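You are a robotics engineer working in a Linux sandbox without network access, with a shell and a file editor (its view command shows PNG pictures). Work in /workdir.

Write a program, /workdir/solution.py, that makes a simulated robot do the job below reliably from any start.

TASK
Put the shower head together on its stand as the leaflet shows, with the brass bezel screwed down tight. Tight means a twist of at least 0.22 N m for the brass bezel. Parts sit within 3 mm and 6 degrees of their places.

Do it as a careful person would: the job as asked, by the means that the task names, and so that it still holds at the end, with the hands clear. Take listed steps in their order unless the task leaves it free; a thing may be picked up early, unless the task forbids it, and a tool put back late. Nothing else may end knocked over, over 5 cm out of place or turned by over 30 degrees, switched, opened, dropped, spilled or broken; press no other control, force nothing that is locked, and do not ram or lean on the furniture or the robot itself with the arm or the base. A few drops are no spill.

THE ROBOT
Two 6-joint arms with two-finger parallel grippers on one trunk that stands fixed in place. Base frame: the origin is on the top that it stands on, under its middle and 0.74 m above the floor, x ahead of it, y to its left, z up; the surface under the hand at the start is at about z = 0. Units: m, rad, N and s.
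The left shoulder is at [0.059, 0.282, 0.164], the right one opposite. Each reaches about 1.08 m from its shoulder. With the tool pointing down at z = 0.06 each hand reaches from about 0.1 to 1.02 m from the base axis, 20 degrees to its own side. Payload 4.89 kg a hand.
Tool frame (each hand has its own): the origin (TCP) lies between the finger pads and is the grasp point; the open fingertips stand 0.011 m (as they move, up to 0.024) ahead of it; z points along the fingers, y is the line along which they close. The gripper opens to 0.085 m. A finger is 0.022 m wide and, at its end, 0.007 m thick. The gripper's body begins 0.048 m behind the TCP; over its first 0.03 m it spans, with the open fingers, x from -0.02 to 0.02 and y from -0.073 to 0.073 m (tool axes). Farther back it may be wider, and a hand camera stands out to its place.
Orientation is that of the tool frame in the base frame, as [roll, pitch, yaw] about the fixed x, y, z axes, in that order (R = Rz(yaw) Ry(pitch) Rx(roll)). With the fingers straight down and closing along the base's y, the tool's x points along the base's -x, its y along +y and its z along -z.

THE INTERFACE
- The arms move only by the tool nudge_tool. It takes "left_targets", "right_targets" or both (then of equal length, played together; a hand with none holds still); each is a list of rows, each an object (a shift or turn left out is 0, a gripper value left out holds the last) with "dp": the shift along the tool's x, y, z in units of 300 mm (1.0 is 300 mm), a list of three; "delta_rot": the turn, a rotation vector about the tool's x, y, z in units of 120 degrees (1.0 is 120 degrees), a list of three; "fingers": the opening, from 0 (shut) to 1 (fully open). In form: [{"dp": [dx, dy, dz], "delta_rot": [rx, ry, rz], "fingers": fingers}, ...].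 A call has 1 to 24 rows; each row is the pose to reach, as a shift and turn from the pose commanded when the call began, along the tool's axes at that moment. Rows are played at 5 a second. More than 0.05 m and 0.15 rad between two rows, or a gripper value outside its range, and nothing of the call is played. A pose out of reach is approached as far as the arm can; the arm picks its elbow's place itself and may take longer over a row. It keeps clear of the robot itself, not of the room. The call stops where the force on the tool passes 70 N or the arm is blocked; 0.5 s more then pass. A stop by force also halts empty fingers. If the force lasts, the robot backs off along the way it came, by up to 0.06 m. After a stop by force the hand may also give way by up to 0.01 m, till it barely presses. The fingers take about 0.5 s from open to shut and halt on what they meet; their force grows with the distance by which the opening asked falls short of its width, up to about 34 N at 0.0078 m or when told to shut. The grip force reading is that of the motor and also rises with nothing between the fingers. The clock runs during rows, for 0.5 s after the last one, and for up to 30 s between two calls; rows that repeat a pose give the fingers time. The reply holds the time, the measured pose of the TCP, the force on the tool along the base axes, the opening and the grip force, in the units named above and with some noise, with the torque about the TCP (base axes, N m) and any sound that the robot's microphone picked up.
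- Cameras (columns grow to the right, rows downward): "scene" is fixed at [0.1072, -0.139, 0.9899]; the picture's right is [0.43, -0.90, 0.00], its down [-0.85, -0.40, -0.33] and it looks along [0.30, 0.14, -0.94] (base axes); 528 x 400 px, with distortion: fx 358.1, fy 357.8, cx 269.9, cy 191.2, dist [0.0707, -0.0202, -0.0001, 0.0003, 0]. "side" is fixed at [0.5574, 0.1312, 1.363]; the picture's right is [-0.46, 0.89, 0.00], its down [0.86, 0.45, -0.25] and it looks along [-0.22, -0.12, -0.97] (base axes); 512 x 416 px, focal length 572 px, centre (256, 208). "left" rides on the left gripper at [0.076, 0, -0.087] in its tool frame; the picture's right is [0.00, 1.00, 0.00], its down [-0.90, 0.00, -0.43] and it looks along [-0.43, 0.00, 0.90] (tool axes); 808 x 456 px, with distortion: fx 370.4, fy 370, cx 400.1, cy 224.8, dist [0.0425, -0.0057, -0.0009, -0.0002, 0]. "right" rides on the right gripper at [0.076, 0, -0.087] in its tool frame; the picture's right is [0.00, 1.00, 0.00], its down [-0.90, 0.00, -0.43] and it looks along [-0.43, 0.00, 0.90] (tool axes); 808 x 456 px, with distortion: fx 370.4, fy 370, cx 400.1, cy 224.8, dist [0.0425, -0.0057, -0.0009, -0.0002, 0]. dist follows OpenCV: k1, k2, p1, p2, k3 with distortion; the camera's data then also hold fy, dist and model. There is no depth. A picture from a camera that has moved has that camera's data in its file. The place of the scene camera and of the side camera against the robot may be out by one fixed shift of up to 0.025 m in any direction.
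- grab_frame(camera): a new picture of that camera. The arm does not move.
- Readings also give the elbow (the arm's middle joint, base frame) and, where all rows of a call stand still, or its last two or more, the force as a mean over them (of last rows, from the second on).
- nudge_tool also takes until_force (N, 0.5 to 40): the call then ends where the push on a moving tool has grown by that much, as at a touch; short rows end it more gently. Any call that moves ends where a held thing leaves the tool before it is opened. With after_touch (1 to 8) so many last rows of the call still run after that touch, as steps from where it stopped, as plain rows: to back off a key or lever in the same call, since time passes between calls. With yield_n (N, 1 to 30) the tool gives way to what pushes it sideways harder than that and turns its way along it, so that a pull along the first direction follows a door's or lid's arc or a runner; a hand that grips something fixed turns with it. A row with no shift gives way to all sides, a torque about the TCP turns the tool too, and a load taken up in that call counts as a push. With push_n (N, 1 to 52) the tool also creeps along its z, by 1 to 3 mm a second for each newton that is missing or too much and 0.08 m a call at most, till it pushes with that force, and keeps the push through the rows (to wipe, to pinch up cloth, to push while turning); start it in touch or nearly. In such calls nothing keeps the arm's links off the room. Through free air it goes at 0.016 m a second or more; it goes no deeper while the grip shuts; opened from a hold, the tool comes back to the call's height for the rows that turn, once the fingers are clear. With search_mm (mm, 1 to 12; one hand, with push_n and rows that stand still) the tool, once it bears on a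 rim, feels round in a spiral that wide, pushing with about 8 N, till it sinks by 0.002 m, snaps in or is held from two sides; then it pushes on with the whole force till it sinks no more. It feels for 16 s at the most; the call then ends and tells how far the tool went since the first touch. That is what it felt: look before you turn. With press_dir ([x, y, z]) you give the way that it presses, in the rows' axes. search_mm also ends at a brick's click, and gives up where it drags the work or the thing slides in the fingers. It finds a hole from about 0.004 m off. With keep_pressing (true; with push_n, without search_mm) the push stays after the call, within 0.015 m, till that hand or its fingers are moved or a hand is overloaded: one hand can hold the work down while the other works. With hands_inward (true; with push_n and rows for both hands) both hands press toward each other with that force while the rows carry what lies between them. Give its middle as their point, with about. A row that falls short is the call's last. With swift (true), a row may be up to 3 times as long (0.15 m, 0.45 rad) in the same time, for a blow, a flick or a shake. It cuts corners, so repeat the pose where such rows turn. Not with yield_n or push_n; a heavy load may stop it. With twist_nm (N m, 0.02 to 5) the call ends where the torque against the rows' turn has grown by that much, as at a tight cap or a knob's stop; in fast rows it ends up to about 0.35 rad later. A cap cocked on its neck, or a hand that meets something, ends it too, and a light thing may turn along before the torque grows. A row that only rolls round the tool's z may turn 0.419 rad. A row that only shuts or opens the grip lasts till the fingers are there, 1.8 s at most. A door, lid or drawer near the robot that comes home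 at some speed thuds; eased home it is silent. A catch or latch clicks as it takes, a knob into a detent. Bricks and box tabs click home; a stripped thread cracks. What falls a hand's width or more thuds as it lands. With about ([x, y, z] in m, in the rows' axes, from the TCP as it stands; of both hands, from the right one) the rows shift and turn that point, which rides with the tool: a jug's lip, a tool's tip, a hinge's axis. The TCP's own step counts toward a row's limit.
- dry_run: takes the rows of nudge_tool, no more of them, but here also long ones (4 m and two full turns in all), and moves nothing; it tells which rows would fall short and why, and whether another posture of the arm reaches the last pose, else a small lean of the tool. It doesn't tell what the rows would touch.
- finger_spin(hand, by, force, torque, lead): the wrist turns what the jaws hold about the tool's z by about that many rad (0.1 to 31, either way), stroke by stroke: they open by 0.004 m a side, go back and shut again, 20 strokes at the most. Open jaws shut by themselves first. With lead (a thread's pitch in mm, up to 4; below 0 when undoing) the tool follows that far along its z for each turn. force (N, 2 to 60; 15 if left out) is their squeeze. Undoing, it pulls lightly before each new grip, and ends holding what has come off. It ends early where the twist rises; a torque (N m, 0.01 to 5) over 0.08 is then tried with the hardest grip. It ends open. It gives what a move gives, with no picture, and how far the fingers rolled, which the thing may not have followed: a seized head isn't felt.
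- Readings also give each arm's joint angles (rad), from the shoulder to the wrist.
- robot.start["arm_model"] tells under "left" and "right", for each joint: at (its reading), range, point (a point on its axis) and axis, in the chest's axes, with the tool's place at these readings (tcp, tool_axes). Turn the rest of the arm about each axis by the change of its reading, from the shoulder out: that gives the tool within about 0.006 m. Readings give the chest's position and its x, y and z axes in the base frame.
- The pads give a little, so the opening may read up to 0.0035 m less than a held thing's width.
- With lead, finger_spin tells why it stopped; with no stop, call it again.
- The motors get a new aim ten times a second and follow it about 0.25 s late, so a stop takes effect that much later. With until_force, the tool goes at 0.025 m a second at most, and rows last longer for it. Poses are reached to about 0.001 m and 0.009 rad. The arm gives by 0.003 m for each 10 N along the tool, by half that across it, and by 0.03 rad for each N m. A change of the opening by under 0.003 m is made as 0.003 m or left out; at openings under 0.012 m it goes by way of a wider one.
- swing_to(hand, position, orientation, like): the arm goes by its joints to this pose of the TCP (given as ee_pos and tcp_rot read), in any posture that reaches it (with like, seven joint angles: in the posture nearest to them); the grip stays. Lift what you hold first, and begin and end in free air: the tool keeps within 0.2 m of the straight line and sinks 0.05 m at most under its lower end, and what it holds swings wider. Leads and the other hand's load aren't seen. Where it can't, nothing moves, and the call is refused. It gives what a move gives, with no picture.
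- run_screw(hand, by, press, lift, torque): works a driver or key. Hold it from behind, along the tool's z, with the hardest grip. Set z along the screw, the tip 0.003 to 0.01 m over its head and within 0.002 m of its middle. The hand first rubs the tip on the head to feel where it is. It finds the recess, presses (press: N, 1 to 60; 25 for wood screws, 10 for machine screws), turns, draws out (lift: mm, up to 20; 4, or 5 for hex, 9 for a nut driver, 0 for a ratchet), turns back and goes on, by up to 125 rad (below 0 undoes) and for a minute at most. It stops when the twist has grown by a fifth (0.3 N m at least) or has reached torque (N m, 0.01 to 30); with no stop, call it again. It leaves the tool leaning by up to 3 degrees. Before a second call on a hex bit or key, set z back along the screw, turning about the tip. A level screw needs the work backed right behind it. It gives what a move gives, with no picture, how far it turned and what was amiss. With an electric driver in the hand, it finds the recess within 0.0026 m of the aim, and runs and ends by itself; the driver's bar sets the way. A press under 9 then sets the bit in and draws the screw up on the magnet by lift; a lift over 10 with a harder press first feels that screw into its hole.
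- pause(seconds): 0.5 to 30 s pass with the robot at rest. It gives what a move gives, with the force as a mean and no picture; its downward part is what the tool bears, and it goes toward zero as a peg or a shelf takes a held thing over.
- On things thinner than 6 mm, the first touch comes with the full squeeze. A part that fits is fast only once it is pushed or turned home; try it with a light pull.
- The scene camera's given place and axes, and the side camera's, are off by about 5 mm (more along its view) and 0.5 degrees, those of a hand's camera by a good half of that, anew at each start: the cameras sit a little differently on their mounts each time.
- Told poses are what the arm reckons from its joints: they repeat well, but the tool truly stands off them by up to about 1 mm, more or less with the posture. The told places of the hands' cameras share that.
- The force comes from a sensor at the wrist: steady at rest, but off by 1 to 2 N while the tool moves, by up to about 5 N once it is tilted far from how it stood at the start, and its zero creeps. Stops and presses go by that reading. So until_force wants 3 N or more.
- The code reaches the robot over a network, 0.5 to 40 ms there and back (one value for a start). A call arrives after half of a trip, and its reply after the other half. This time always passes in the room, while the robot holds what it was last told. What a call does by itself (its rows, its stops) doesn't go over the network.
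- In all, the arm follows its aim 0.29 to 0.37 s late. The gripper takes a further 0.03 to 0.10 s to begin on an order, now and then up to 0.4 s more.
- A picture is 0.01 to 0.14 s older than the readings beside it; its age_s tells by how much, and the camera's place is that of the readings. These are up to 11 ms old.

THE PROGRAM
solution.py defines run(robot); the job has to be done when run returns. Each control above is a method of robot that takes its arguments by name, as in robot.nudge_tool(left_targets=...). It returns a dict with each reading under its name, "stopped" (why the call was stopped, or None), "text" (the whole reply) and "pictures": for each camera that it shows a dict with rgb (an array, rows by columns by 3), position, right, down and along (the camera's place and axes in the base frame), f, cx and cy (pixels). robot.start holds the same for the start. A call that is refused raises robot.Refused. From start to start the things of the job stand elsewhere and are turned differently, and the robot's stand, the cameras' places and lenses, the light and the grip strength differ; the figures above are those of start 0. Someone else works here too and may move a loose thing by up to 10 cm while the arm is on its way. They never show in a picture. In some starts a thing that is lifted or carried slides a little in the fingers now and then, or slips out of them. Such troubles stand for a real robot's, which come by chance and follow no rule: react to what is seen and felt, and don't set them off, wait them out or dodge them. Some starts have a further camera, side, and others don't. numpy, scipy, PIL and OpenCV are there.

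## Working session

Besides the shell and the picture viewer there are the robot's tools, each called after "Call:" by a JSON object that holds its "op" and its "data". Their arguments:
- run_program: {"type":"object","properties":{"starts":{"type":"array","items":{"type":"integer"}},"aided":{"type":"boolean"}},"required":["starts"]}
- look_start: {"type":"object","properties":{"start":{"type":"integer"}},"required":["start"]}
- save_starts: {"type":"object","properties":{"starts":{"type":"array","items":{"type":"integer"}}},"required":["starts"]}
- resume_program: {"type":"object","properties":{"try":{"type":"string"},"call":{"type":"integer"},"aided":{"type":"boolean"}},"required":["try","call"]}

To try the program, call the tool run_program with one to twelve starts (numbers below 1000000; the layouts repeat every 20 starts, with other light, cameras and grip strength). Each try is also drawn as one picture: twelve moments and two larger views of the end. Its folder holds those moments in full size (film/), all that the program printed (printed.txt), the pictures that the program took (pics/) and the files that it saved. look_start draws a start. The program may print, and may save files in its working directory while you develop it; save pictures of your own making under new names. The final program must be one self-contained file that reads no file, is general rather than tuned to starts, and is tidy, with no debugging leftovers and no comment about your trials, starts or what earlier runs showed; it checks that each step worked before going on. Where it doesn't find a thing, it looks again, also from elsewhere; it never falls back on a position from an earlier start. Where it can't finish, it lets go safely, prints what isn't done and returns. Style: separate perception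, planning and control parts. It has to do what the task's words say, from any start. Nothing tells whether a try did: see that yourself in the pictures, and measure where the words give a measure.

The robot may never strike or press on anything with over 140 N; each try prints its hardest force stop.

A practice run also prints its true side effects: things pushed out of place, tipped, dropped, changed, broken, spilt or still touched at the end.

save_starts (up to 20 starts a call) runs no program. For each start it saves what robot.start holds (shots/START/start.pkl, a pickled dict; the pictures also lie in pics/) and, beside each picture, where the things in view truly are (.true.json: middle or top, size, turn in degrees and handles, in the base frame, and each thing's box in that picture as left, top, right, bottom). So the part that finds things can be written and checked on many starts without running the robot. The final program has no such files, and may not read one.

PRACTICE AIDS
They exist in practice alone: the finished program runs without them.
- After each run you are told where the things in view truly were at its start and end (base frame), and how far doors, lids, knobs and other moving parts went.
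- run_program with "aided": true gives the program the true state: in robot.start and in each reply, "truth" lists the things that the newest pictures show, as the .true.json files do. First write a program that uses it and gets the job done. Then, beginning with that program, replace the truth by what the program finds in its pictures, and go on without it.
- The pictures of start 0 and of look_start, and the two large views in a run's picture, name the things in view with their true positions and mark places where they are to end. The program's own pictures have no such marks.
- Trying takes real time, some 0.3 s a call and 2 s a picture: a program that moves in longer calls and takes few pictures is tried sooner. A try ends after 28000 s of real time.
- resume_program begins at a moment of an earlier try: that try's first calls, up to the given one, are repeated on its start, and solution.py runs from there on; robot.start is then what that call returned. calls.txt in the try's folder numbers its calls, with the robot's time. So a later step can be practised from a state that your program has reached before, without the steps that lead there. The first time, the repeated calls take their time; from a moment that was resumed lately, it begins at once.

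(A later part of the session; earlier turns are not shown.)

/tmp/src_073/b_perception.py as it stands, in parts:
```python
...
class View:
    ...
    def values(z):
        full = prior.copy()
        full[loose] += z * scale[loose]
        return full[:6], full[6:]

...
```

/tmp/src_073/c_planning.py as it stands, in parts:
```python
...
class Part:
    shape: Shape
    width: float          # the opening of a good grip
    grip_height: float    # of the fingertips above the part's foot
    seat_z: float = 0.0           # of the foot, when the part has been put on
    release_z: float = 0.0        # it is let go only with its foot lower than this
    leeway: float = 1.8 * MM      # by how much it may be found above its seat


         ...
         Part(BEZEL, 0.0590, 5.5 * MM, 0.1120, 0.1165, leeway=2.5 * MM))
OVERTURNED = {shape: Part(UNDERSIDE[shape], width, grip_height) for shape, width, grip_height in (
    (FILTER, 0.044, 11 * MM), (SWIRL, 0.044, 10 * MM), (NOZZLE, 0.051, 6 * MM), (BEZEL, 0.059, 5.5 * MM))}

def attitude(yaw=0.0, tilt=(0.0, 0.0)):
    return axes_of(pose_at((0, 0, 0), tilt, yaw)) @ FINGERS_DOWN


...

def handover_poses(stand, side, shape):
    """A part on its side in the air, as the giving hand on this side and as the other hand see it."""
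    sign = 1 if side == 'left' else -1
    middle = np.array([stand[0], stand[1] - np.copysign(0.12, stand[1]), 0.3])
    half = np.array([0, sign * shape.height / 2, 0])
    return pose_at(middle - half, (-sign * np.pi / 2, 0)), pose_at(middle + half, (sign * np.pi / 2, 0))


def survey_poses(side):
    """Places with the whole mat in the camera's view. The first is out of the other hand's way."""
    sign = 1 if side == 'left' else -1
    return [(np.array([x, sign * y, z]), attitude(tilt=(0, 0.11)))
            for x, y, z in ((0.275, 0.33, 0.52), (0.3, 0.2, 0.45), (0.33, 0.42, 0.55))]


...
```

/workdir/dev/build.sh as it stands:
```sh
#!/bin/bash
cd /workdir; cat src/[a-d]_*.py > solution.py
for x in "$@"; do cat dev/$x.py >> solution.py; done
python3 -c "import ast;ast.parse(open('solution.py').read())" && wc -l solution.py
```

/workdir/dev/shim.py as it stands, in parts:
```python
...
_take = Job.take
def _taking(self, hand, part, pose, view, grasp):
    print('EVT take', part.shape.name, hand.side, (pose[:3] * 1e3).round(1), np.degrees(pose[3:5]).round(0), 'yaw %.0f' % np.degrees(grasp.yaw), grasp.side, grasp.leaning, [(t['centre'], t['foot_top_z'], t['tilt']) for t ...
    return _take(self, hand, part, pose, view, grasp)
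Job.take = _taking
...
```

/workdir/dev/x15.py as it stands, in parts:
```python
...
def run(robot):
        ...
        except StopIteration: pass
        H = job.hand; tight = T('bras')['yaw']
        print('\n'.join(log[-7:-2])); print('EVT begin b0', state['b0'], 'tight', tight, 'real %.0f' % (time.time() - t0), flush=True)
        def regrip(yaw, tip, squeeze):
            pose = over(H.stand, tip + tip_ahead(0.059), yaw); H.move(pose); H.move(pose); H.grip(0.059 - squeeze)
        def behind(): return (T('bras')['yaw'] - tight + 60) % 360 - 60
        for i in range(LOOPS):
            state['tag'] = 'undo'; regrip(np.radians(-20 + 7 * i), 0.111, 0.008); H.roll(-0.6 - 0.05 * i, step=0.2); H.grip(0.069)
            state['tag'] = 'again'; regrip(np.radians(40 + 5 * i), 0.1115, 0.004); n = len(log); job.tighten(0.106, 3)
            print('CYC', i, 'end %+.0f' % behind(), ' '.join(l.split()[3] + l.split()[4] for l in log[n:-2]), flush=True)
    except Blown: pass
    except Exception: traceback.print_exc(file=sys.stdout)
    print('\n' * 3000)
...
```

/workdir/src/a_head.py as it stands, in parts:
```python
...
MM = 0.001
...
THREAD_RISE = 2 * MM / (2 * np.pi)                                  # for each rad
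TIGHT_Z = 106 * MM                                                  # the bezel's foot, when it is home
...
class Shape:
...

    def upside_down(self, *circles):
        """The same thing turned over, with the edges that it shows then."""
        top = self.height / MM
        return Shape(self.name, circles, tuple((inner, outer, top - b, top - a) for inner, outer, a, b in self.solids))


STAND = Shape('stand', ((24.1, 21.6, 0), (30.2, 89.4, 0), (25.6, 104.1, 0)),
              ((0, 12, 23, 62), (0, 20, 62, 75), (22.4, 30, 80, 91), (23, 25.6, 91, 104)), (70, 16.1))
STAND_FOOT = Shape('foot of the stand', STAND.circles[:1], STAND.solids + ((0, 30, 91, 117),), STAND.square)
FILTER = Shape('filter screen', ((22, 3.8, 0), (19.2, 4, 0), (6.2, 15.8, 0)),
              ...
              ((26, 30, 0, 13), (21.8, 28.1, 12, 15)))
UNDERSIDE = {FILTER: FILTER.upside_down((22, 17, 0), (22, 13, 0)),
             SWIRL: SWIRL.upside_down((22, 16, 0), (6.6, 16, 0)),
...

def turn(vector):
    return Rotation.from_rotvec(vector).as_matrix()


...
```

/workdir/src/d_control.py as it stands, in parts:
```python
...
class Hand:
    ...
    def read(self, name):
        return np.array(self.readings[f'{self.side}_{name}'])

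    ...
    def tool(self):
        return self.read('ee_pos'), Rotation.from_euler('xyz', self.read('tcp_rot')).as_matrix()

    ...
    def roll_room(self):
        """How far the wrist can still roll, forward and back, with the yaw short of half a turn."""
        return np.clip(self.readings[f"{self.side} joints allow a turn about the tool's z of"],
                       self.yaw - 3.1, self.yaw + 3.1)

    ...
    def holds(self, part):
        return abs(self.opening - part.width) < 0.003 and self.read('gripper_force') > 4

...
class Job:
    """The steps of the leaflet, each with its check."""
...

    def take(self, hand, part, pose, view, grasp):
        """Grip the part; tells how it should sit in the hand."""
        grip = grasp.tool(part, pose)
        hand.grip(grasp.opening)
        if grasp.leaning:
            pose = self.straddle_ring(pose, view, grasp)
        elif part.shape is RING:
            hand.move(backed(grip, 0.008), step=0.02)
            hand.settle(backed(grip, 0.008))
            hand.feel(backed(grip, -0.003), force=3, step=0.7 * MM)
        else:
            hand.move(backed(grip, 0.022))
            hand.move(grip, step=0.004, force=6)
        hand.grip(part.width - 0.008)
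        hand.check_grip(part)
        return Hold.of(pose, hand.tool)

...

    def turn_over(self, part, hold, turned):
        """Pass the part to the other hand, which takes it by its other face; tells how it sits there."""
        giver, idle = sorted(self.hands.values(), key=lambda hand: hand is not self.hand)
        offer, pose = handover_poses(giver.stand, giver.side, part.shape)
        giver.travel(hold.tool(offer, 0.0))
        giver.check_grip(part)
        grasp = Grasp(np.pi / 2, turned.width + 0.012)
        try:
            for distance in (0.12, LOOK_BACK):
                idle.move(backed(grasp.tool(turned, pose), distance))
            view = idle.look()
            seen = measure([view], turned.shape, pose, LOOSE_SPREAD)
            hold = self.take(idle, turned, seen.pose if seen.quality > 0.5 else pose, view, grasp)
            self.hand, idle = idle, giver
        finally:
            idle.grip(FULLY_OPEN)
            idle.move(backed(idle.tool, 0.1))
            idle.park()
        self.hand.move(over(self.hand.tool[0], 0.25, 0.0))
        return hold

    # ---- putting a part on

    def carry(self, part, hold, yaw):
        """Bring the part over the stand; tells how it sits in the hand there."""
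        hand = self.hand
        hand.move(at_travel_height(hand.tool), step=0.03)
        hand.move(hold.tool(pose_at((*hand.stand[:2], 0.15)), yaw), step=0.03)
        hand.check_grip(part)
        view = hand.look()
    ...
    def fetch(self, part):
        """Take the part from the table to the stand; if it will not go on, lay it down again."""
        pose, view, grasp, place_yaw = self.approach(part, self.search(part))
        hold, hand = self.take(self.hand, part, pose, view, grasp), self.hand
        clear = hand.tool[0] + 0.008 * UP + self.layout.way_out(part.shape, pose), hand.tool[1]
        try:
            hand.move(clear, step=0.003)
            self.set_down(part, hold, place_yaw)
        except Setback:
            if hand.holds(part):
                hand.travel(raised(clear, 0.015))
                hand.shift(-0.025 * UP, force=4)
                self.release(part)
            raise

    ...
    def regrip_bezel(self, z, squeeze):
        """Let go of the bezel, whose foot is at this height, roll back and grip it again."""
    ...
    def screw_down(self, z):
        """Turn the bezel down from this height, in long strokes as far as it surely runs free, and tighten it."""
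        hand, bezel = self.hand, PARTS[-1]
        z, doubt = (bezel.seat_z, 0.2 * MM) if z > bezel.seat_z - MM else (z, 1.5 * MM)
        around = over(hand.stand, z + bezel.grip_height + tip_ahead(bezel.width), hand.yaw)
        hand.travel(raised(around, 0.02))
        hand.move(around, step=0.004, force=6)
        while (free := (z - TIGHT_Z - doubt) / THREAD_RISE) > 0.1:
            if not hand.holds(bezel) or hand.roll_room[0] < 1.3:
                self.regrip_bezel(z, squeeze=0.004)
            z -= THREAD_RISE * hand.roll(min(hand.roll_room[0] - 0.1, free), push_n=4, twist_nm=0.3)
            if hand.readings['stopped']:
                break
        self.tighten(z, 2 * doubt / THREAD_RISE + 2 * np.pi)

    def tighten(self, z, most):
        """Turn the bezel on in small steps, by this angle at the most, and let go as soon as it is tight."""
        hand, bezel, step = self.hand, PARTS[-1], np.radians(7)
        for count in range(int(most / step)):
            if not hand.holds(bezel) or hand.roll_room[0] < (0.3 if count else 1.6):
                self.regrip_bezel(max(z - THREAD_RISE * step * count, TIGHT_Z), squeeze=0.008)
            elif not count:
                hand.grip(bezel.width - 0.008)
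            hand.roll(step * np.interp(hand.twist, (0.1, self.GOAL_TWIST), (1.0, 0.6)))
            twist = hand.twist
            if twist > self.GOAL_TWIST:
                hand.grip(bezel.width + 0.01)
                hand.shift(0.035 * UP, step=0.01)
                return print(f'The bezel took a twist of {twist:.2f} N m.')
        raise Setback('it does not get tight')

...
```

```bash
cd /workdir; cp -r src /tmp/src_flip; python3 - <<'E'
def sub(path, pairs):
    s=open(path).read()
    for a,b in pairs:
        assert s.count(a)==1,(path,a,s.count(a)); s=s.replace(a,b)
    open(path,'w').write(s)
def cut(path, start, end):
    s=open(path).read(); a=s.index(start); b=s.index(end,a); open(path,'w').write(s[:a]+s[b:])
cut('src/a_head.py', '\n    def upside_down(', '\n\nSTAND = Shape')
cut('src/a_head.py', 'UNDERSIDE = ', '\n\ndef turn(')
cut('src/c_planning.py', 'OVERTURNED = ', '\n\ndef attitude')
cut('src/c_planning.py', 'def handover_poses', 'def survey_poses')
cut('src/d_control.py', '    def turn_over(', '    # ---- putting a part on')
sub('src/c_planning.py', [('''    seat_z: float = 0.0           # of the foot, when the part has been put on
    release_z: float = 0.0        # it is let go only with its foot lower than this
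    leeway: float = 1.8 * MM      # by how much it may be found above its seat''','''    seat_z: float         # of the foot, when the part has been put on
    release_z: float      # it is let go only with its foot lower than this
    leeway: float = 1.8 * MM      # by how much it may be found above its seat''')])
sub('src/d_control.py', [('''    def take(self, hand, part, pose, view, grasp):
        """Grip the part; tells how it should sit in the hand."""
        grip = grasp.tool(part, pose)''','''    def take(self, part, pose, view, grasp):
        """Grip the part; tells how it should sit in the hand."""
        hand, grip = self.hand, grasp.tool(part, pose)'''),
('self.take(self.hand, part, pose, view, grasp), self.hand','self.take(part, pose, view, grasp), self.hand'),
('self.tighten(z, 2 * doubt / THREAD_RISE + 2 * np.pi)','self.tighten(2 * doubt / THREAD_RISE + 2 * np.pi)'),
('def tighten(self, z, most):','def tighten(self, most):'),
('''        for count in range(int(most / step)):
            if not hand.holds(bezel) or hand.roll_room[0] < (0.3 if count else 1.6):
                self.regrip_bezel(max(z - THREAD_RISE * step * count, TIGHT_Z), squeeze=0.008)
            elif not count:
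                hand.grip(bezel.width - 0.008)
''','''        if hand.holds(bezel):
            hand.grip(bezel.width - 0.008)
        for count in range(int(most / step)):
            if not hand.holds(bezel) or hand.roll_room[0] < (0.3 if count else 1.6):
                self.regrip_bezel(TIGHT_Z, squeeze=0.008)
''')])
sub('dev/shim.py', [('def _taking(self, hand, part, pose, view, grasp):','def _taking(self, part, pose, view, grasp):\n    hand = self.hand'),('return _take(self, hand, part, pose, view, grasp)','return _take(self, part, pose, view, grasp)')])
sub('dev/x15.py', [('job.tighten(0.106, 3)','job.tighten(3)')])
E
diff /tmp/src_flip/a_head.py src/a_head.py; sed -n 40,62p src/a_head.py; dev/build.sh; python3 -m pyflakes solution.py 2>&1 | head; cat dev/drop.py dev/x8.py
```

```text
46,50d45
<     def upside_down(self, *circles):
<         """The same thing turned over, with the edges that it shows then."""
<         top = self.height / MM
<         return Shape(self.name, circles, tuple((inner, outer, top - b, top - a) for inner, outer, a, b in self.solids))
< 
66,69d60
< UNDERSIDE = {FILTER: FILTER.upside_down((22, 17, 0), (22, 13, 0)),
<              SWIRL: SWIRL.upside_down((22, 16, 0), (6.6, 16, 0)),
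<              NOZZLE: NOZZLE.upside_down((25.6, 12, 0), (22, 15, 0), (11, 15, 0)),
<              BEZEL: BEZEL.upside_down((30, 15, 0), (27.6, 15, 0), (21.8, 3, 0))}
        return max(solid[1] for solid in self.solids) * MM

    @property
    def height(self):
        return max(solid[3] for solid in self.solids) * MM


STAND = Shape('stand', ((24.1, 21.6, 0), (30.2, 89.4, 0), (25.6, 104.1, 0)),
              ((0, 12, 23, 62), (0, 20, 62, 75), (22.4, 30, 80, 91), (23, 25.6, 91, 104)), (70, 16.1))
STAND_FOOT = Shape('foot of the stand', STAND.circles[:1], STAND.solids + ((0, 30, 91, 117),), STAND.square)
FILTER = Shape('filter screen', ((22, 3.8, 0), (19.2, 4, 0), (6.2, 15.8, 0)),
               ((0, 22, 0, 4), (0, 6.1, 4, 17)))
SWIRL = Shape('swirl insert', ((22, 1.7, 0), (10, 15.4, 0), (6.6, 14.8, 0)),
              ((6.5, 22, 0, 2), (6.5, 10, 2, 16)))
NOZZLE = Shape('nozzle plate', ((25.8, 6.1, 0), (21, 14.1, 0), (21.2, 6.6, 0)),
               ((0, 25.5, 3, 6.5), (0, 21, 6.5, 15)))
RING = Shape('sealing ring', ((28.15, 2.2, 1.7), (28.15, 2.2, -1.7)), ((26.3, 29.7, 0, 3.8),),
             channels=(0.0, 1.0, 0.0))
HOLDER = Shape('holder of the ring', ((23.5, 11, 0),), ((0, 28, 0, 9), (0, 23.5, 9, 11)))
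BEZEL = Shape('brass bezel', ((29.8, 12, 0), (28.2, 15, 0), (21.7, 14.9, 0)),
              ((26, 30, 0, 13), (21.8, 28.1, 12, 15)))


1215 solution.py
python3.13: No module named pyflakes

_DROPPED = set(); _carry = Job.carry
def _dropping(self, part, hold, yaw):
    if part.shape.name in _DROPPED: return _carry(self, part, hold, yaw)
    _DROPPED.add(part.shape.name); H = self.hand
    rng = np.random.default_rng(int(abs(H.stand[0] * 1e7)) % 100000 + len(_DROPPED))
    up = at_travel_height(H.tool); legs = [between(H.tool, up, 0.03), between(up, hold.tool(pose_at((*H.stand[:2], 0.15)), yaw), 0.03)]
    leg = int(rng.random() < 0.75)
    if leg: H.move(up, step=0.03)
    path = between(H.tool, legs[leg][-1], 0.03)[:24]; k = rng.integers(len(path)); rows = H.rows_to(path[:k + 3])
    for row in rows[k:]: row['fingers'] = (part.width + 0.006) / FULLY_OPEN
    H.play(rows); H.play([{}] * 3)
    print('EVT DROP', part.shape.name, 'leg', leg, k, len(path), _truth(H, part.shape.name))
    raise Setback('dropped')
Job.carry = _dropping
def _fit(self, part, _orig=Job.fit):
    try:
        _orig(self, part)
    except Setback as s:
        print('EVT GAVE UP', s); self.let_go()
Job.fit = _fit; Job.STEPS_PER_PART = 8

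_DROPPED.update([NOZZLE.name, BEZEL.name])
_init = Job.__init__
def _i(self, robot):
    _init(self, robot); del self.left_to_do[:2]
Job.__init__ = _i
```

Call:
{"op": "run_program", "data": {"starts": [252,253,254,255,256,257,258,259,260,261,262,263]}}

```text
start 252: the program ran to its end; ended at 346 s after 243 calls; force stops 0; side effects: none; picture: runs/077_start252/film.png
truly, at the start (base frame, m): filter screen middle [0.189, 0.088, 0.019], turned 78.0 degrees; swirl insert middle [0.379, 0.022, 0.018], turned 63.0 degrees; nozzle plate middle [0.38, -0.119, 0.018], turned 29.0 degrees; sealing ring middle [0.215, -0.29, 0.021], turned -90.0 degrees; brass bezel middle [0.225, -0.21, 0.018], turned -74.0 degrees; shower head leaflet middle [0.554, -0.05, 0.133], turned -85.0 degrees; shower head board middle [0.27, -0.085, 0.011], turned -90.0 degrees
truly, at the end (base frame, m): filter screen middle [0.235, -0.089, 0.105], turned 66.0 degrees; swirl insert middle [0.235, -0.088, 0.108], turned 47.0 degrees; nozzle plate middle [0.235, -0.089, 0.119], turned 19.0 degrees; sealing ring middle [0.233, -0.091, 0.108], turned -100.0 degrees; brass bezel middle [0.235, -0.089, 0.113], turned -82.0 degrees
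The filter screen is in its place.
The swirl insert is in its place.
The nozzle plate is in its place.
The sealing ring is in its place.
The bezel took a twist of 0.48 N m.
The brass bezel is in its place.
Stopped: the ring has been squeezed out from under the bezel. Not done: sealing ring

start 253: the program ran to its end; ended at 896 s after 666 calls; force stops 0; side effects: none; picture: runs/077_start253/film.png
truly, at the start (base frame, m): filter screen middle [0.158, 0.046, 0.019], turned -179.0 degrees; swirl insert middle [0.402, -0.205, 0.018], turned -76.0 degrees; nozzle plate middle [0.356, -0.081, 0.018], turned 27.0 degrees; sealing ring middle [0.215, -0.29, 0.021], turned -90.0 degrees; brass bezel middle [0.31, -0.298, 0.018], turned -19.0 degrees; shower head leaflet middle [0.557, -0.188, 0.133], turned -85.0 degrees; shower head shell middle [0.235, -0.085, 0.062], turned -90.0 degrees; shower head board middle [0.27, -0.085, 0.011], turned -90.0 degrees
truly, at the end (base frame, m): filter screen middle [0.173, 0.045, 0.019], turned -165.0 degrees; swirl insert middle [0.402, -0.205, 0.018], turned -76.0 degrees; nozzle plate middle [0.356, -0.081, 0.018], turned 27.0 degrees; sealing ring middle [0.215, -0.29, 0.021], turned -90.0 degrees; brass bezel middle [0.31, -0.298, 0.018], turned -19.0 degrees
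filter screen: it does not go down to its seat
filter screen: it does not go down to its seat
filter screen: it does not go down to its seat
filter screen: it does not go down to its seat
filter screen: it does not go down to its seat
filter screen: it does not go down to its seat
filter screen: it does not go down to its seat
filter screen: it does not go down to its seat
filter screen: it does not go down to its seat
filter screen: it does not go down to its seat
filter screen: it does not go down to its seat
filter screen: it does not go down to its seat
Stopped: the filter screen could not be fitted. Not done: filter screen, swirl insert, nozzle plate, sealing ring, brass bezel

start 254: the program ran to its end; ended at 362 s after 247 calls; force stops 0; side effects: none; picture: runs/077_start254/film.png
truly, at the start (base frame, m): filter screen middle [0.294, 0.207, 0.019], turned -3.0 degrees; swirl insert middle [0.481, 0.095, 0.018], turned 138.0 degrees; nozzle plate middle [0.473, 0.284, 0.018], turned -63.0 degrees; sealing ring middle [0.315, -0.14, 0.021], turned -90.0 degrees; brass bezel middle [0.404, -0.138, 0.018], turned 132.0 degrees; shower head leaflet middle [0.672, 0.152, 0.133], turned -91.0 degrees
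truly, at the end (base frame, m): filter screen middle [0.336, 0.065, 0.105], turned -3.0 degrees; swirl insert middle [0.336, 0.065, 0.108], turned 137.0 degrees; nozzle plate middle [0.335, 0.065, 0.118], turned -56.0 degrees; sealing ring middle [0.336, 0.065, 0.104], turned -95.0 degrees; brass bezel middle [0.335, 0.065, 0.113], turned 127.0 degrees
The filter screen is in its place.
The swirl insert is in its place.
nozzle plate: it is no longer where it was seen
The nozzle plate is in its place.
The sealing ring is in its place.
The bezel took a twist of 0.43 N m.
The brass bezel is in its place.

start 255: the program ran to its end; ended at 376 s after 280 calls; force stops 0; side effects: none; picture: runs/077_start255/film.png
truly, at the start (base frame, m): filter screen middle [0.263, 0.18, 0.019], turned -141.0 degrees; swirl insert middle [0.445, 0.189, 0.018], turned 3.0 degrees; nozzle plate middle [0.407, -0.019, 0.018], turned 156.0 degrees; sealing ring middle [0.265, -0.14, 0.021], turned -90.0 degrees; brass bezel middle [0.426, -0.139, 0.018], turned 79.0 degrees; shower head leaflet middle [0.603, 0.037, 0.133], turned -86.0 degrees; shower head shell middle [0.285, 0.065, 0.062], turned -90.0 degrees; shower head board middle [0.32, 0.065, 0.011], turned -90.0 degrees
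truly, at the end (base frame, m): filter screen middle [0.285, 0.064, 0.105], turned -142.0 degrees; swirl insert middle [0.286, 0.065, 0.108], turned 3.0 degrees; nozzle plate middle [0.285, 0.065, 0.118], turned 156.0 degrees; sealing ring middle [0.285, 0.064, 0.104], turned -88.0 degrees; brass bezel middle [0.285, 0.065, 0.113], turned 73.0 degrees
The filter screen is in its place.
The swirl insert is in its place.
The nozzle plate is in its place.
sealing ring: the right hand did not get through: stopped in row 4 (right hand): the held thing left the tool; the commanded pose is now the measured one
The sealing ring is in its place.
The bezel took a twist of 0.70 N m.
The brass bezel is in its place.

start 256: the program ran to its end; ended at 410 s after 285 calls; force stops 0; side effects: none; picture: runs/077_start256/film.png
truly, at the start (base frame, m): filter screen middle [0.395, 0.246, 0.019], turned -73.0 degrees; swirl insert middle [0.446, 0.099, 0.018], turned -73.0 degrees; nozzle plate middle [0.338, 0.135, 0.018], turned -11.0 degrees; sealing ring middle [0.315, -0.19, 0.021], turned -90.0 degrees; brass bezel middle [0.492, -0.028, 0.018], turned -48.0 degrees; shower head leaflet middle [0.674, 0.079, 0.133], turned -91.0 degrees
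truly, at the end (base frame, m): filter screen middle [0.335, 0.015, 0.105], turned -73.0 degrees; swirl insert middle [0.336, 0.015, 0.108], turned -73.0 degrees; nozzle plate middle [0.335, 0.015, 0.118], turned -11.0 degrees; sealing ring middle [0.336, 0.016, 0.104], turned -92.0 degrees; brass bezel middle [0.335, 0.015, 0.113], turned -55.0 degrees
The filter screen is in its place.
The swirl insert is in its place.
The nozzle plate is in its place.
The sealing ring is in its place.
The bezel took a twist of 0.41 N m.
The brass bezel is in its place.

start 257: the program ran to its end; ended at 351 s after 242 calls; force stops 0; side effects: none; picture: runs/077_start257/film.png
truly, at the start (base frame, m): filter screen middle [0.233, 0.171, 0.019], turned 115.0 degrees; swirl insert middle [0.361, 0.111, 0.018], turned 131.0 degrees; nozzle plate middle [0.485, 0.072, 0.018], turned 178.0 degrees; sealing ring middle [0.315, -0.24, 0.021], turned -90.0 degrees; brass bezel middle [0.495, -0.069, 0.018], turned 176.0 degrees; shower head leaflet middle [0.656, -0.072, 0.133], turned -94.0 degrees
truly, at the end (base frame, m): nozzle plate middle [0.335, -0.035, 0.118], turned 178.0 degrees; sealing ring middle [0.335, -0.035, 0.104], turned -91.0 degrees; brass bezel middle [0.335, -0.035, 0.113], turned 171.0 degrees
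The filter screen is in its place.
The swirl insert is in its place.
The nozzle plate is in its place.
The sealing ring is in its place.
The bezel took a twist of 0.50 N m.
The brass bezel is in its place.

start 258: the program ran to its end; ended at 373 s after 265 calls; force stops 0; side effects: none; picture: runs/077_start258/film.png
truly, at the start (base frame, m): filter screen middle [0.306, 0.357, 0.015], turned -168.0 degrees; swirl insert middle [0.506, -0.098, 0.018], turned 59.0 degrees; nozzle plate middle [0.474, 0.164, 0.018], turned 69.0 degrees; sealing ring middle [0.315, -0.14, 0.021], turned -90.0 degrees; brass bezel middle [0.493, 0.006, 0.018], turned 74.0 degrees; shower head leaflet middle [0.669, 0.087, 0.133], turned -88.0 degrees; shower head shell middle [0.335, 0.065, 0.062], turned -90.0 degrees; shower head board middle [0.37, 0.065, 0.011], turned -90.0 degrees
truly, at the end (base frame, m): filter screen middle [0.336, 0.065, 0.105], turned -166.0 degrees; swirl insert middle [0.336, 0.065, 0.108], turned 59.0 degrees; nozzle plate middle [0.336, 0.065, 0.118], turned 67.0 degrees; sealing ring middle [0.335, 0.064, 0.104], turned -91.0 degrees; brass bezel middle [0.335, 0.065, 0.113], turned 70.0 degrees
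The filter screen is in its place.
The swirl insert is in its place.
The nozzle plate is in its place.
The sealing ring is in its place.
The bezel took a twist of 0.54 N m.
The brass bezel is in its place.

start 259: the program ran to its end; ended at 458 s after 308 calls; force stops 0; side effects: none; picture: runs/077_start259/film.png
truly, at the start (base frame, m): filter screen middle [0.281, 0.192, 0.019], turned -38.0 degrees; swirl insert middle [0.315, 0.103, 0.018], turned -142.0 degrees; nozzle plate middle [0.407, -0.034, 0.018], turned -105.0 degrees; sealing ring middle [0.265, -0.24, 0.021], turned -90.0 degrees; brass bezel middle [0.392, -0.179, 0.018], turned -164.0 degrees; shower head leaflet middle [0.609, -0.125, 0.133], turned -89.0 degrees
truly, at the end (base frame, m): filter screen middle [0.285, -0.035, 0.105], turned -40.0 degrees; swirl insert middle [0.285, -0.035, 0.108], turned -142.0 degrees; nozzle plate middle [0.285, -0.035, 0.118], turned -104.0 degrees; sealing ring middle [0.284, -0.034, 0.104], turned -90.0 degrees; brass bezel middle [0.285, -0.035, 0.113], turned -169.0 degrees
filter screen: it is no longer where it was seen
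The filter screen is in its place.
The swirl insert is in its place.
The nozzle plate is in its place.
The sealing ring is in its place.
The bezel took a twist of 0.52 N m.
The brass bezel is in its place.

start 260: the program ran to its end; ended at 338 s after 236 calls; force stops 0; side effects: none; picture: runs/077_start260/film.png
truly, at the start (base frame, m): filter screen middle [0.386, 0.235, 0.019], turned 125.0 degrees; swirl insert middle [0.469, 0.013, 0.018], turned -111.0 degrees; nozzle plate middle [0.386, 0.151, 0.018], turned 136.0 degrees; sealing ring middle [0.315, -0.24, 0.021], turned -90.0 degrees; brass bezel middle [0.459, -0.13, 0.018], turned -89.0 degrees; shower head leaflet middle [0.657, -0.076, 0.133], turned -95.0 degrees; shower head shell middle [0.335, -0.035, 0.062], turned -90.0 degrees; shower head board middle [0.37, -0.035, 0.011], turned -90.0 degrees
truly, at the end (base frame, m): filter screen middle [0.335, -0.035, 0.105], turned 126.0 degrees; swirl insert middle [0.335, -0.035, 0.108], turned -111.0 degrees; nozzle plate middle [0.334, -0.035, 0.118], turned 135.0 degrees; sealing ring middle [0.335, -0.035, 0.104], turned -91.0 degrees; brass bezel middle [0.335, -0.035, 0.113], turned -92.0 degrees
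The filter screen is in its place.
The swirl insert is in its place.
The nozzle plate is in its place.
The sealing ring is in its place.
The bezel took a twist of 0.43 N m.
The brass bezel is in its place.

start 261: the program ran to its end; ended at 337 s after 235 calls; force stops 0; side effects: none; picture: runs/077_start261/film.png
truly, at the start (base frame, m): filter screen middle [0.222, 0.153, 0.019], turned 153.0 degrees; swirl insert middle [0.474, -0.098, 0.018], turned 103.0 degrees; nozzle plate middle [0.499, 0.096, 0.018], turned -142.0 degrees; sealing ring middle [0.315, -0.19, 0.021], turned -90.0 degrees; brass bezel middle [0.483, -0.192, 0.018], turned 136.0 degrees; shower head leaflet middle [0.668, 0.014, 0.133], turned -92.0 degrees; shower head shell middle [0.335, 0.015, 0.062], turned -90.0 degrees; shower head board middle [0.37, 0.015, 0.011], turned -90.0 degrees
truly, at the end (base frame, m): filter screen middle [0.335, 0.016, 0.105], turned 154.0 degrees; swirl insert middle [0.335, 0.015, 0.108], turned 104.0 degrees; nozzle plate middle [0.335, 0.016, 0.118], turned -143.0 degrees; sealing ring middle [0.335, 0.015, 0.104], turned -96.0 degrees; brass bezel middle [0.335, 0.015, 0.113], turned 134.0 degrees
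The filter screen is in its place.
The swirl insert is in its place.
The nozzle plate is in its place.
The sealing ring is in its place.
The bezel took a twist of 0.36 N m.
The brass bezel is in its place.

start 262: the program ran to its end; ended at 342 s after 249 calls; force stops 0; side effects: none; picture: runs/077_start262/film.png
truly, at the start (base frame, m): filter screen middle [0.273, 0.098, 0.019], turned -88.0 degrees; swirl insert middle [0.376, -0.158, 0.018], turned 45.0 degrees; nozzle plate middle [0.493, -0.002, 0.018], turned 51.0 degrees; sealing ring middle [0.315, -0.24, 0.021], turned -90.0 degrees; brass bezel middle [0.44, -0.25, 0.018], turned -90.0 degrees; shower head leaflet middle [0.657, -0.055, 0.133], turned -87.0 degrees; shower head shell middle [0.335, -0.035, 0.062], turned -90.0 degrees; shower head board middle [0.37, -0.035, 0.011], turned -90.0 degrees
truly, at the end (base frame, m): filter screen middle [0.335, -0.035, 0.105], turned -88.0 degrees; swirl insert middle [0.335, -0.034, 0.108], turned 45.0 degrees; nozzle plate middle [0.335, -0.034, 0.118], turned 51.0 degrees; sealing ring middle [0.335, -0.035, 0.104], turned -93.0 degrees; brass bezel middle [0.335, -0.035, 0.113], turned -95.0 degrees
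The filter screen is in its place.
The swirl insert is in its place.
The nozzle plate is in its place.
The sealing ring is in its place.
The bezel took a twist of 0.45 N m.
The brass bezel is in its place.

start 263: the program ran to its end; ended at 425 s after 302 calls; force stops 0; side effects: none; picture: runs/077_start263/film.png
truly, at the start (base frame, m): filter screen middle [0.177, 0.182, 0.019], turned 45.0 degrees; swirl insert middle [0.436, -0.001, 0.018], turned 161.0 degrees; nozzle plate middle [0.395, 0.173, 0.018], turned -61.0 degrees; sealing ring middle [0.265, -0.19, 0.021], turned -90.0 degrees; brass bezel middle [0.372, -0.132, 0.018], turned 155.0 degrees; shower head leaflet middle [0.621, -0.026, 0.133], turned -89.0 degrees
truly, at the end (base frame, m): filter screen middle [0.285, 0.015, 0.105], turned 45.0 degrees; swirl insert middle [0.285, 0.016, 0.108], turned 161.0 degrees; nozzle plate middle [0.285, 0.016, 0.118], turned -59.0 degrees; sealing ring middle [0.285, 0.015, 0.104], turned -88.0 degrees; brass bezel middle [0.285, 0.015, 0.113], turned 151.0 degrees
The filter screen is in its place.
The swirl insert is in its place.
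The nozzle plate is in its place.
The sealing ring is in its place.
The bezel took a twist of 0.48 N m.
The brass bezel is in its place.
```

View /workdir/runs/077_start253/film.png

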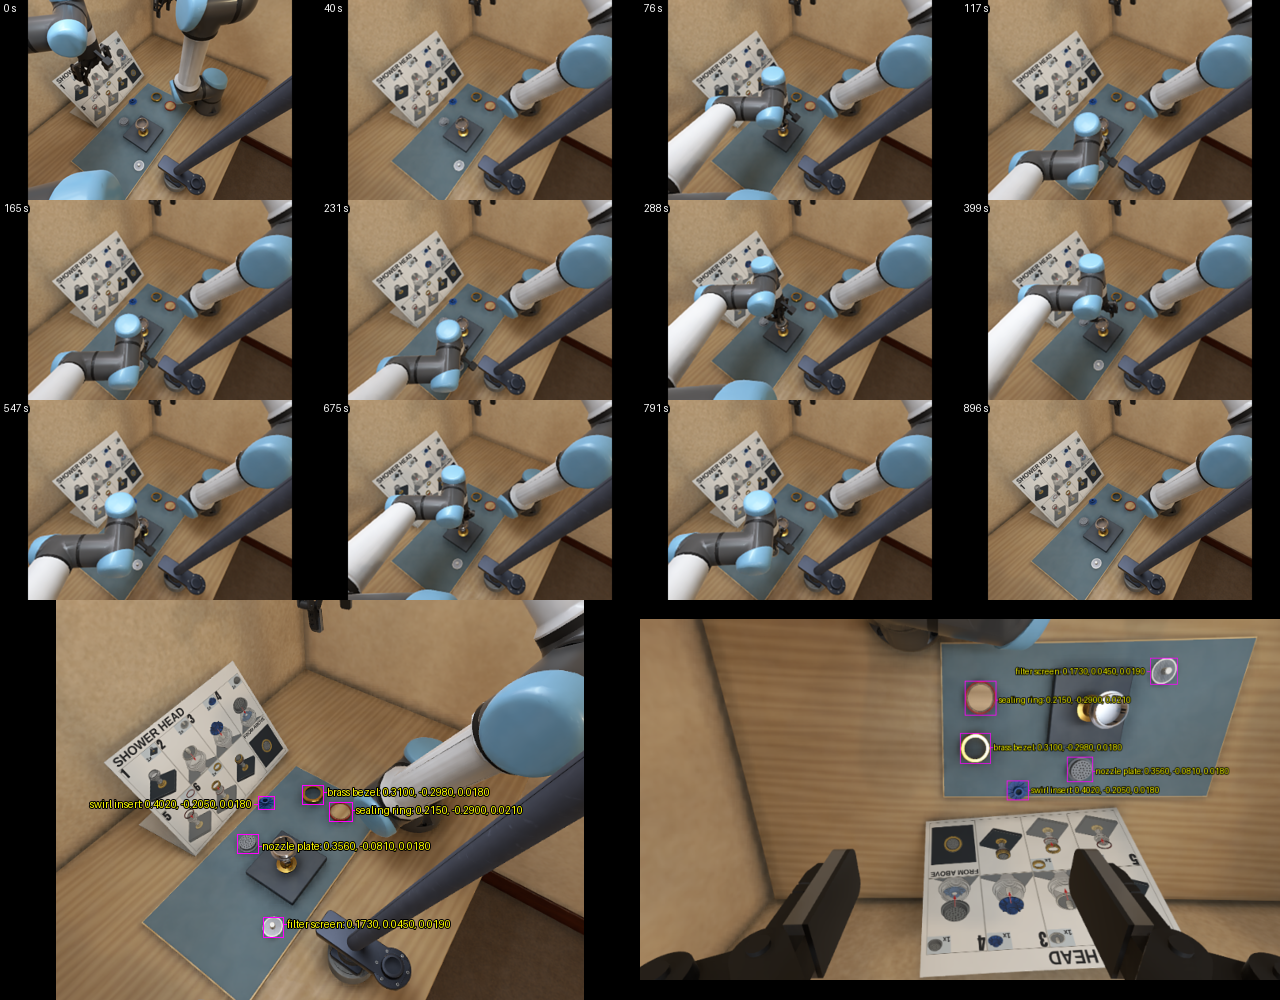

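```bash
cd /workdir; ls runs/077_start253/pics | head -60 | tr '\n' ' '; head -75 runs/077_start253/calls.txt | tr '\n' ';'; cat runs/077_start253/pics/015_left.json | head -60 | tr -d '\n '
```

```text
000_left.json 000_left.png 000_right.json 000_right.png 000_scene.json 000_scene.png 000_side.json 000_side.png 004_left.json 004_left.png 007_right.json 007_right.png 010_left.json 010_left.png 013_left.json 013_left.png 016_left.json 016_left.png 020_right.json 020_right.png 022_right.json 022_right.png 025_right.json 025_right.png 027_left.json 027_left.png 028_right.json 028_right.png 034_left.json 034_left.png 044_left.json 044_left.png 054_left.json 054_left.png 060_left.json 060_left.png 077_left.json 077_left.png 080_left.json 080_left.png 090_left.json 090_left.png 091_right.json 091_right.png 097_left.json 097_left.png 106_left.json 106_left.png 115_left.json 115_left.png 126_left.json 126_left.png 142_left.json 142_left.png 144_left.json 144_left.png 154_left.json 154_left.png 155_right.json 155_right.png 1 1.1 s nudge_tool;2 2.3 s nudge_tool;3 4.8 s nudge_tool;4 4.8 s grab_frame;5 7.2 s nudge_tool;6 7.2 s grab_frame;7 13.5 s nudge_tool;8 13.6 s grab_frame;9 14.4 s nudge_tool;10 17.3 s nudge_tool;11 17.3 s grab_frame;12 20.2 s nudge_tool;13 20.2 s grab_frame;14 24.6 s nudge_tool;15 27.4 s nudge_tool;16 27.4 s grab_frame;17 30.1 s nudge_tool;18 30.1 s grab_frame;19 33.0 s nudge_tool;20 33.0 s grab_frame;21 37.2 s nudge_tool;22 37.2 s grab_frame;23 37.3 s grab_frame;24 39.9 s dry_run;25 40.0 s dry_run;26 42.8 s nudge_tool;27 43.9 s nudge_tool;28 43.9 s grab_frame;29 45.5 s nudge_tool;30 46.3 s nudge_tool;31 48.2 s nudge_tool;32 49.2 s nudge_tool;33 50.5 s nudge_tool;34 52.1 s nudge_tool;35 54.0 s nudge_tool;36 54.0 s grab_frame;37 55.8 s nudge_tool;38 56.6 s nudge_tool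;39 57.5 s nudge_tool;40 58.3 s nudge_tool;41 61.7 s nudge_tool;42 62.8 s nudge_tool;43 63.6 s nudge_tool;44 63.6 s grab_frame;45 65.4 s nudge_tool;46 68.7 s nudge_tool;47 69.8 s nudge_tool;48 70.6 s nudge_tool;49 70.6 s grab_frame;50 72.4 s nudge_tool;51 75.8 s nudge_tool;52 76.8 s nudge_tool;53 78.3 s nudge_tool;54 79.6 s nudge_tool;55 83.0 s nudge_tool;56 83.8 s nudge_tool;57 84.9 s nudge_tool;58 86.3 s nudge_tool;59 87.4 s nudge_tool;60 88.7 s nudge_tool;61 90.3 s nudge_tool;62 92.6 s nudge_tool;63 92.6 s grab_frame;64 96.5 s nudge_tool;65 96.5 s grab_frame;66 97.8 s nudge_tool;67 99.0 s nudge_tool;68 104.3 s nudge_tool;69 105.5 s nudge_tool;70 107.0 s nudge_tool;71 107.8 s nudge_tool;72 110.9 s nudge_tool;73 110.9 s grab_frame;74 111.0 s grab_frame;75 113.5 s dry_run;cat: runs/077_start253/pics/015_left.json: No such file or directory
```

```bash
cd /workdir; cat > dev/x16.py <<'E'

Job.STEPS_PER_PART = 1
_begin = Job.begin
def _b(self):
    _begin(self)
    for h in self.hands.values(): print('EVT cal', h.side, h.stand * 1e3, h.mount * 1e3)
Job.begin = _b
E
dev/build.sh shim x16
```

```text
1286 solution.py
```

Call:
{"op": "run_program", "data": {"starts": [253], "aided": true}}

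```text
start 253: the program ran to its end; ended at 288 s after 259 calls; force stops 0; side effects: none; picture: runs/078_start253/film.png
truly, at the start (base frame, m): filter screen middle [0.158, 0.046, 0.019], turned -179.0 degrees; swirl insert middle [0.402, -0.205, 0.018], turned -76.0 degrees; nozzle plate middle [0.356, -0.081, 0.018], turned 27.0 degrees; sealing ring middle [0.215, -0.29, 0.021], turned -90.0 degrees; brass bezel middle [0.31, -0.298, 0.018], turned -19.0 degrees; shower head leaflet middle [0.557, -0.188, 0.133], turned -85.0 degrees; shower head shell middle [0.235, -0.085, 0.062], turned -90.0 degrees; shower head board middle [0.27, -0.085, 0.011], turned -90.0 degrees
truly, at the end (base frame, m): filter screen middle [0.235, -0.085, 0.105], turned -179.0 degrees; swirl insert middle [0.235, -0.085, 0.108], turned -76.0 degrees; nozzle plate middle [0.235, -0.086, 0.119], turned 27.0 degrees; sealing ring middle [0.235, -0.086, 0.104], turned -92.0 degrees; brass bezel middle [0.235, -0.085, 0.119], turned -18.0 degrees
```

```bash
cd /workdir; grep -v '^$' runs/078_start253/printed.txt | cut -c1-250 | head -75
```

```text
    1.1 l feel<move<survey n=2  p=[384.4 -53.3 420.7] yaw=0 F=[-0.2 -0.1 -0.1] Tz=0.00 w=85.3 
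    2.4 r feel<move<survey n=3  p=[ 477.2 -615.   420.2] yaw=0 F=[-0.2 -0.4  0.1] Tz=-0.02 w=85.3 
    4.8 l feel<move<travel n=9  p=[275.  330.2 519.6] yaw=-0 F=[ 0.2 -0.1  0. ] Tz=0.00 w=85.3 
  look v001_survey left t=5 real=6
    7.4 r feel<move<travel n=8  p=[ 275.8 -330.3  520.1] yaw=-0 F=[ 0.1 -0.3  0. ] Tz=0.00 w=85.3 
  look v002_survey right t=7 real=9
    13.7 l feel<move<travel n=12  p=[234.4 -77.8 169.6] yaw=-80 F=[-0.2  0.3  0. ] Tz=0.01 w=85.3 
  look v003_views_round left t=14 real=18
    14.6 l feel<move<rise n=1  p=[234.7 -77.5 180.2] yaw=-80 F=[-0.5  0.2 -0.3] Tz=0.00 w=85.3 
    17.5 l feel<move<travel n=11  p=[235.2 -79.4 171. ] yaw=-0 F=[-0.1  0.2 -0.2] Tz=0.02 w=85.3 
  look v004_views_round left t=18 real=22
    20.2 l feel<move<travel n=10  p=[234.5 -79.5 170.9] yaw=80 F=[-0.2  0.2 -0.2] Tz=0.00 w=85.3 
  look v005_views_round left t=20 real=25
    24.7 l feel<move<travel n=12  p=[275.  330.1 520.5] yaw=0 F=[ 0.4 -0.5 -0.3] Tz=-0.02 w=85.3 
    27.5 r feel<move<travel n=11  p=[233.  -83.6 172.1] yaw=-80 F=[-0.2 -0.3  0.1] Tz=-0.02 w=85.3 
  look v006_views_round right t=28 real=33
    30.2 r feel<move<travel n=10  p=[234.5 -84.7 170.9] yaw=-0 F=[0.1 0.  0.1] Tz=-0.02 w=85.3 
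  look v007_views_round right t=30 real=36
    33.2 r feel<move<travel n=11  p=[234.9 -84.2 170.5] yaw=80 F=[-0.6 -0.3  0.4] Tz=-0.01 w=85.3 
  look v008_views_round right t=33 real=40
EVT cal left [234.5201 -84.7799   9.9875   0.       0.      -0.3329] [-3.7633  1.7266  6.4746  7.3756  3.6559  3.3682]
EVT cal right [235.9487 -85.683   10.0406   0.       0.      -3.9888] [-2.1565 -0.9747  2.7964 -0.3516 -5.0667  4.6205]
    37.4 r feel<move<travel n=11  p=[ 272.3 -330.9  520.6] yaw=-0 F=[-0.3 -0.1  0. ] Tz=-0.02 w=85.3 
  look v009_search left t=25 real=45
  look v010_search right t=37 real=46
EVT found filter screen [151.  48.  10.] [([0.158, 0.046, 0.019], [0.01, 0.027], 0)]
    42.8 l feel<move<travel n=10  p=[148.8  51.3 177.9] yaw=-0 F=[-0.2  0.5  0.3] Tz=0.00 w=85.3 
    43.8 l feel<move<travel n=2  p=[151.5  47.   89.8] yaw=-0 F=[-0.2  0.   0.2] Tz=0.01 w=85.3 
  look v011_approach left t=44 real=55
  measure judged filter screen q=0.95 [0.1568 0.0468 0.0121] tilt [ 0.3 -0.2] vs guess [ 6.  -1.   2.1] truth [([0.158, 0.046, 0.019], [0.01, 0.027], 0)]
    45.1 l feel<move<travel n=1  p=[156.6  46.8  90.9] yaw=0 F=[-0.4  0.2 -0.3] Tz=0.02 w=85.3 
  look v012_approach left t=45 real=57
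  measure judged filter screen q=0.94 [0.1564 0.0467 0.0123] tilt [ 0.1 -0. ] vs guess [-0.3 -0.   0.1] truth [([0.158, 0.046, 0.019], [0.01, 0.027], 0)]
EVT take filter screen left [156.4  46.7  12.3] [0. 0.] yaw 0 0 False [([0.158, 0.046, 0.019], [0.01, 0.027], 0)]
    46.7 l grip<take<fetch n=1  p=[156.6  46.8  90.8] yaw=0 F=[-0.3  0.2 -0.3] Tz=0.01 w=24.1 
    47.6 l feel<move<take n=1  p=[156.4  47.6  66.3] yaw=-0 F=[ 0.2 -0.2  0.5] Tz=0.02 w=24.1 
    49.4 l feel<move<take n=6 {'until_force': 6} p=[156.2  46.2  43.5] yaw=-0 F=[-0.1  0.2  0.3] Tz=0.03 w=24.1 
    50.5 l grip<take<fetch n=1  p=[156.2  46.2  43.6] yaw=0 F=[-0.1  0.   0.3] Tz=0.03 w=11.9 
    51.7 l feel<move<fetch n=3  p=[156.4  46.1  51.5] yaw=0 F=[ 0.   0.  -0.4] Tz=0.00 w=11.9 
    53.4 l feel<move<carry n=5  p=[156.5  46.2 180.5] yaw=0 F=[ 0.2  0.2 -0.4] Tz=0.00 w=11.9 
    55.2 l feel<move<carry n=6  p=[233.7 -86.2 181.5] yaw=-0 F=[-0.4  0.5  0.1] Tz=0.00 w=11.9 
  look v013_carry left t=55 real=72
  measure carry filter screen q=0.72 [ 0.2348 -0.0858  0.1498] tilt [0.1 0. ] vs guess [ 0.7 -0.1 -0.4] truth [([0.235, -0.086, 0.156], [0.148, 0.165], 0)]
  measure carry stand q=0.77 [ 0.2343 -0.0845  0.01  ] tilt [0. 0.] vs guess [-0.2  0.2  0. ] truth []
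    57.1 l feel<move<lower n=3  p=[233.5 -84.5 153.4] yaw=-0 F=[-0.2 -0.1  0.3] Tz=0.03 w=11.9 
    57.9 l feel<move<settle n=1  p=[232.9 -85.  153.2] yaw=0 F=[ 0.4  0.1 -0.2] Tz=0.03 w=11.9 
    58.8 l feel<move<settle n=1  p=[233.9 -85.2 153.4] yaw=-0 F=[-0.2  0.6 -0.3] Tz=0.02 w=11.9 
    59.6 l feel<move<settle n=1  p=[234.1 -85.5 154.3] yaw=-0 F=[ 0.  -0.1  0.2] Tz=0.00 w=11.9 
    60.5 l feel<move<settle n=1  p=[232.6 -85.  153.1] yaw=0 F=[ 0.2  0.  -0.2] Tz=0.01 w=11.9 
    61.3 l feel<move<settle n=1  p=[233.4 -84.5 154.2] yaw=0 F=[ 0.1 -0.1 -0.3] Tz=0.01 w=11.9 
    64.8 l feel<shift<lower n=15 {'until_force': 4} p=[233.7 -84.9 129.4] yaw=0 F=[-0.3  0.3  0.6] Tz=0.04 w=11.9 ["stopped in row 15 (left hand): the force on the tool changed by as much as was asked; the commanded pose now lies on the row's line, a
EVT lowered filter screen 97.7
    65.7 l feel<shift<release n=1  p=[233.7 -84.9 130.4] yaw=0 F=[-0.3  0.3 -0.1] Tz=0.03 w=11.9 
    66.8 l grip<release<set_down n=1  p=[233.7 -85.  130.4] yaw=-0 F=[ 0.1 -0.2  0.5] Tz=0.01 w=18.8 
    68.2 l feel<shift<release n=4  p=[233.4 -84.7 165.2] yaw=-0 F=[ 0.   0.4 -0.6] Tz=-0.01 w=18.8 
    69.3 l grip<let_go<inspect n=1  p=[233.4 -84.7 165.2] yaw=-0 F=[ 0.3  0.1 -0.6] Tz=-0.01 w=26.7 
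    70.1 l feel<move<rise n=1  p=[233.5 -84.9 180.4] yaw=-0 F=[-0.1  0.2 -0.5] Tz=0.00 w=26.7 
    71.8 l grip<let_go<inspect n=1  p=[233.5 -84.9 180.3] yaw=-0 F=[-0.1  0.3 -0.8] Tz=0.00 w=85.3 
    74.0 l feel<move<travel n=8  p=[234.4 -85.1 171. ] yaw=60 F=[-0.2  0.1  0.3] Tz=0.03 w=85.3 
  look v014_views_round left t=74 real=99
    78.0 l feel<move<travel n=16  p=[234.8 -84.7 170.7] yaw=-60 F=[ 0.2 -0.1 -0.1] Tz=0.01 w=85.3 
  look v015_views_round left t=78 real=103
  measure check_stand foot of the stand q=0.66 [ 0.2341 -0.0845  0.01  ] tilt [0. 0.] vs guess [-0.4  0.3  0. ] truth []
    79.3 l feel<move<travel n=1  p=[234.3 -84.2 162.6] yaw=-60 F=[0.3 0.2 0.1] Tz=0.01 w=85.3 
    80.5 l grip<height_on_stand<inspect n=1  p=[234.3 -84.3 162.5] yaw=-60 F=[ 0.   0.  -0.1] Tz=0.01 w=0.0 
    85.6 l feel<shift<height_on_stand n=23 {'until_force': 4} p=[234.3 -84.6 136.9] yaw=-60 F=[-0.1 -0.4  0.5] Tz=0.02 w=0.0 ["stopped in row 23 (left hand): the force on the tool changed by as much as was asked; the commanded pose now lies on the ro
    86.9 l feel<shift<height_on_stand n=3  p=[234.  -84.3 167. ] yaw=-60 F=[-0.1  0.3 -0.7] Tz=-0.01 w=0.0 
    88.3 l grip<height_on_stand<inspect n=1  p=[234.  -84.2 167.1] yaw=-60 F=[-0.1  0.4 -0.7] Tz=-0.01 w=85.3 
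EVT stand filter screen 95.7 [([0.235, -0.085, 0.105], [0.096, 0.113], 0, -179.0)]
The filter screen is in its place.
    89.2 l feel<move<rise n=1  p=[234.  -84.5 179.8] yaw=-60 F=[-0.1  0.1 -0.6] Tz=-0.02 w=85.3 
    92.3 l feel<move<travel n=12  p=[274.8 330.3 518.8] yaw=-0 F=[ 0.3  0.2 -0.2] Tz=0.00 w=85.3 
  look v016_search left t=92 real=121
  look v017_search right t=37 real=122
EVT found swirl insert [ 393. -199.   10.] [([0.402, -0.205, 0.018], [0.01, 0.026], 0)]
```

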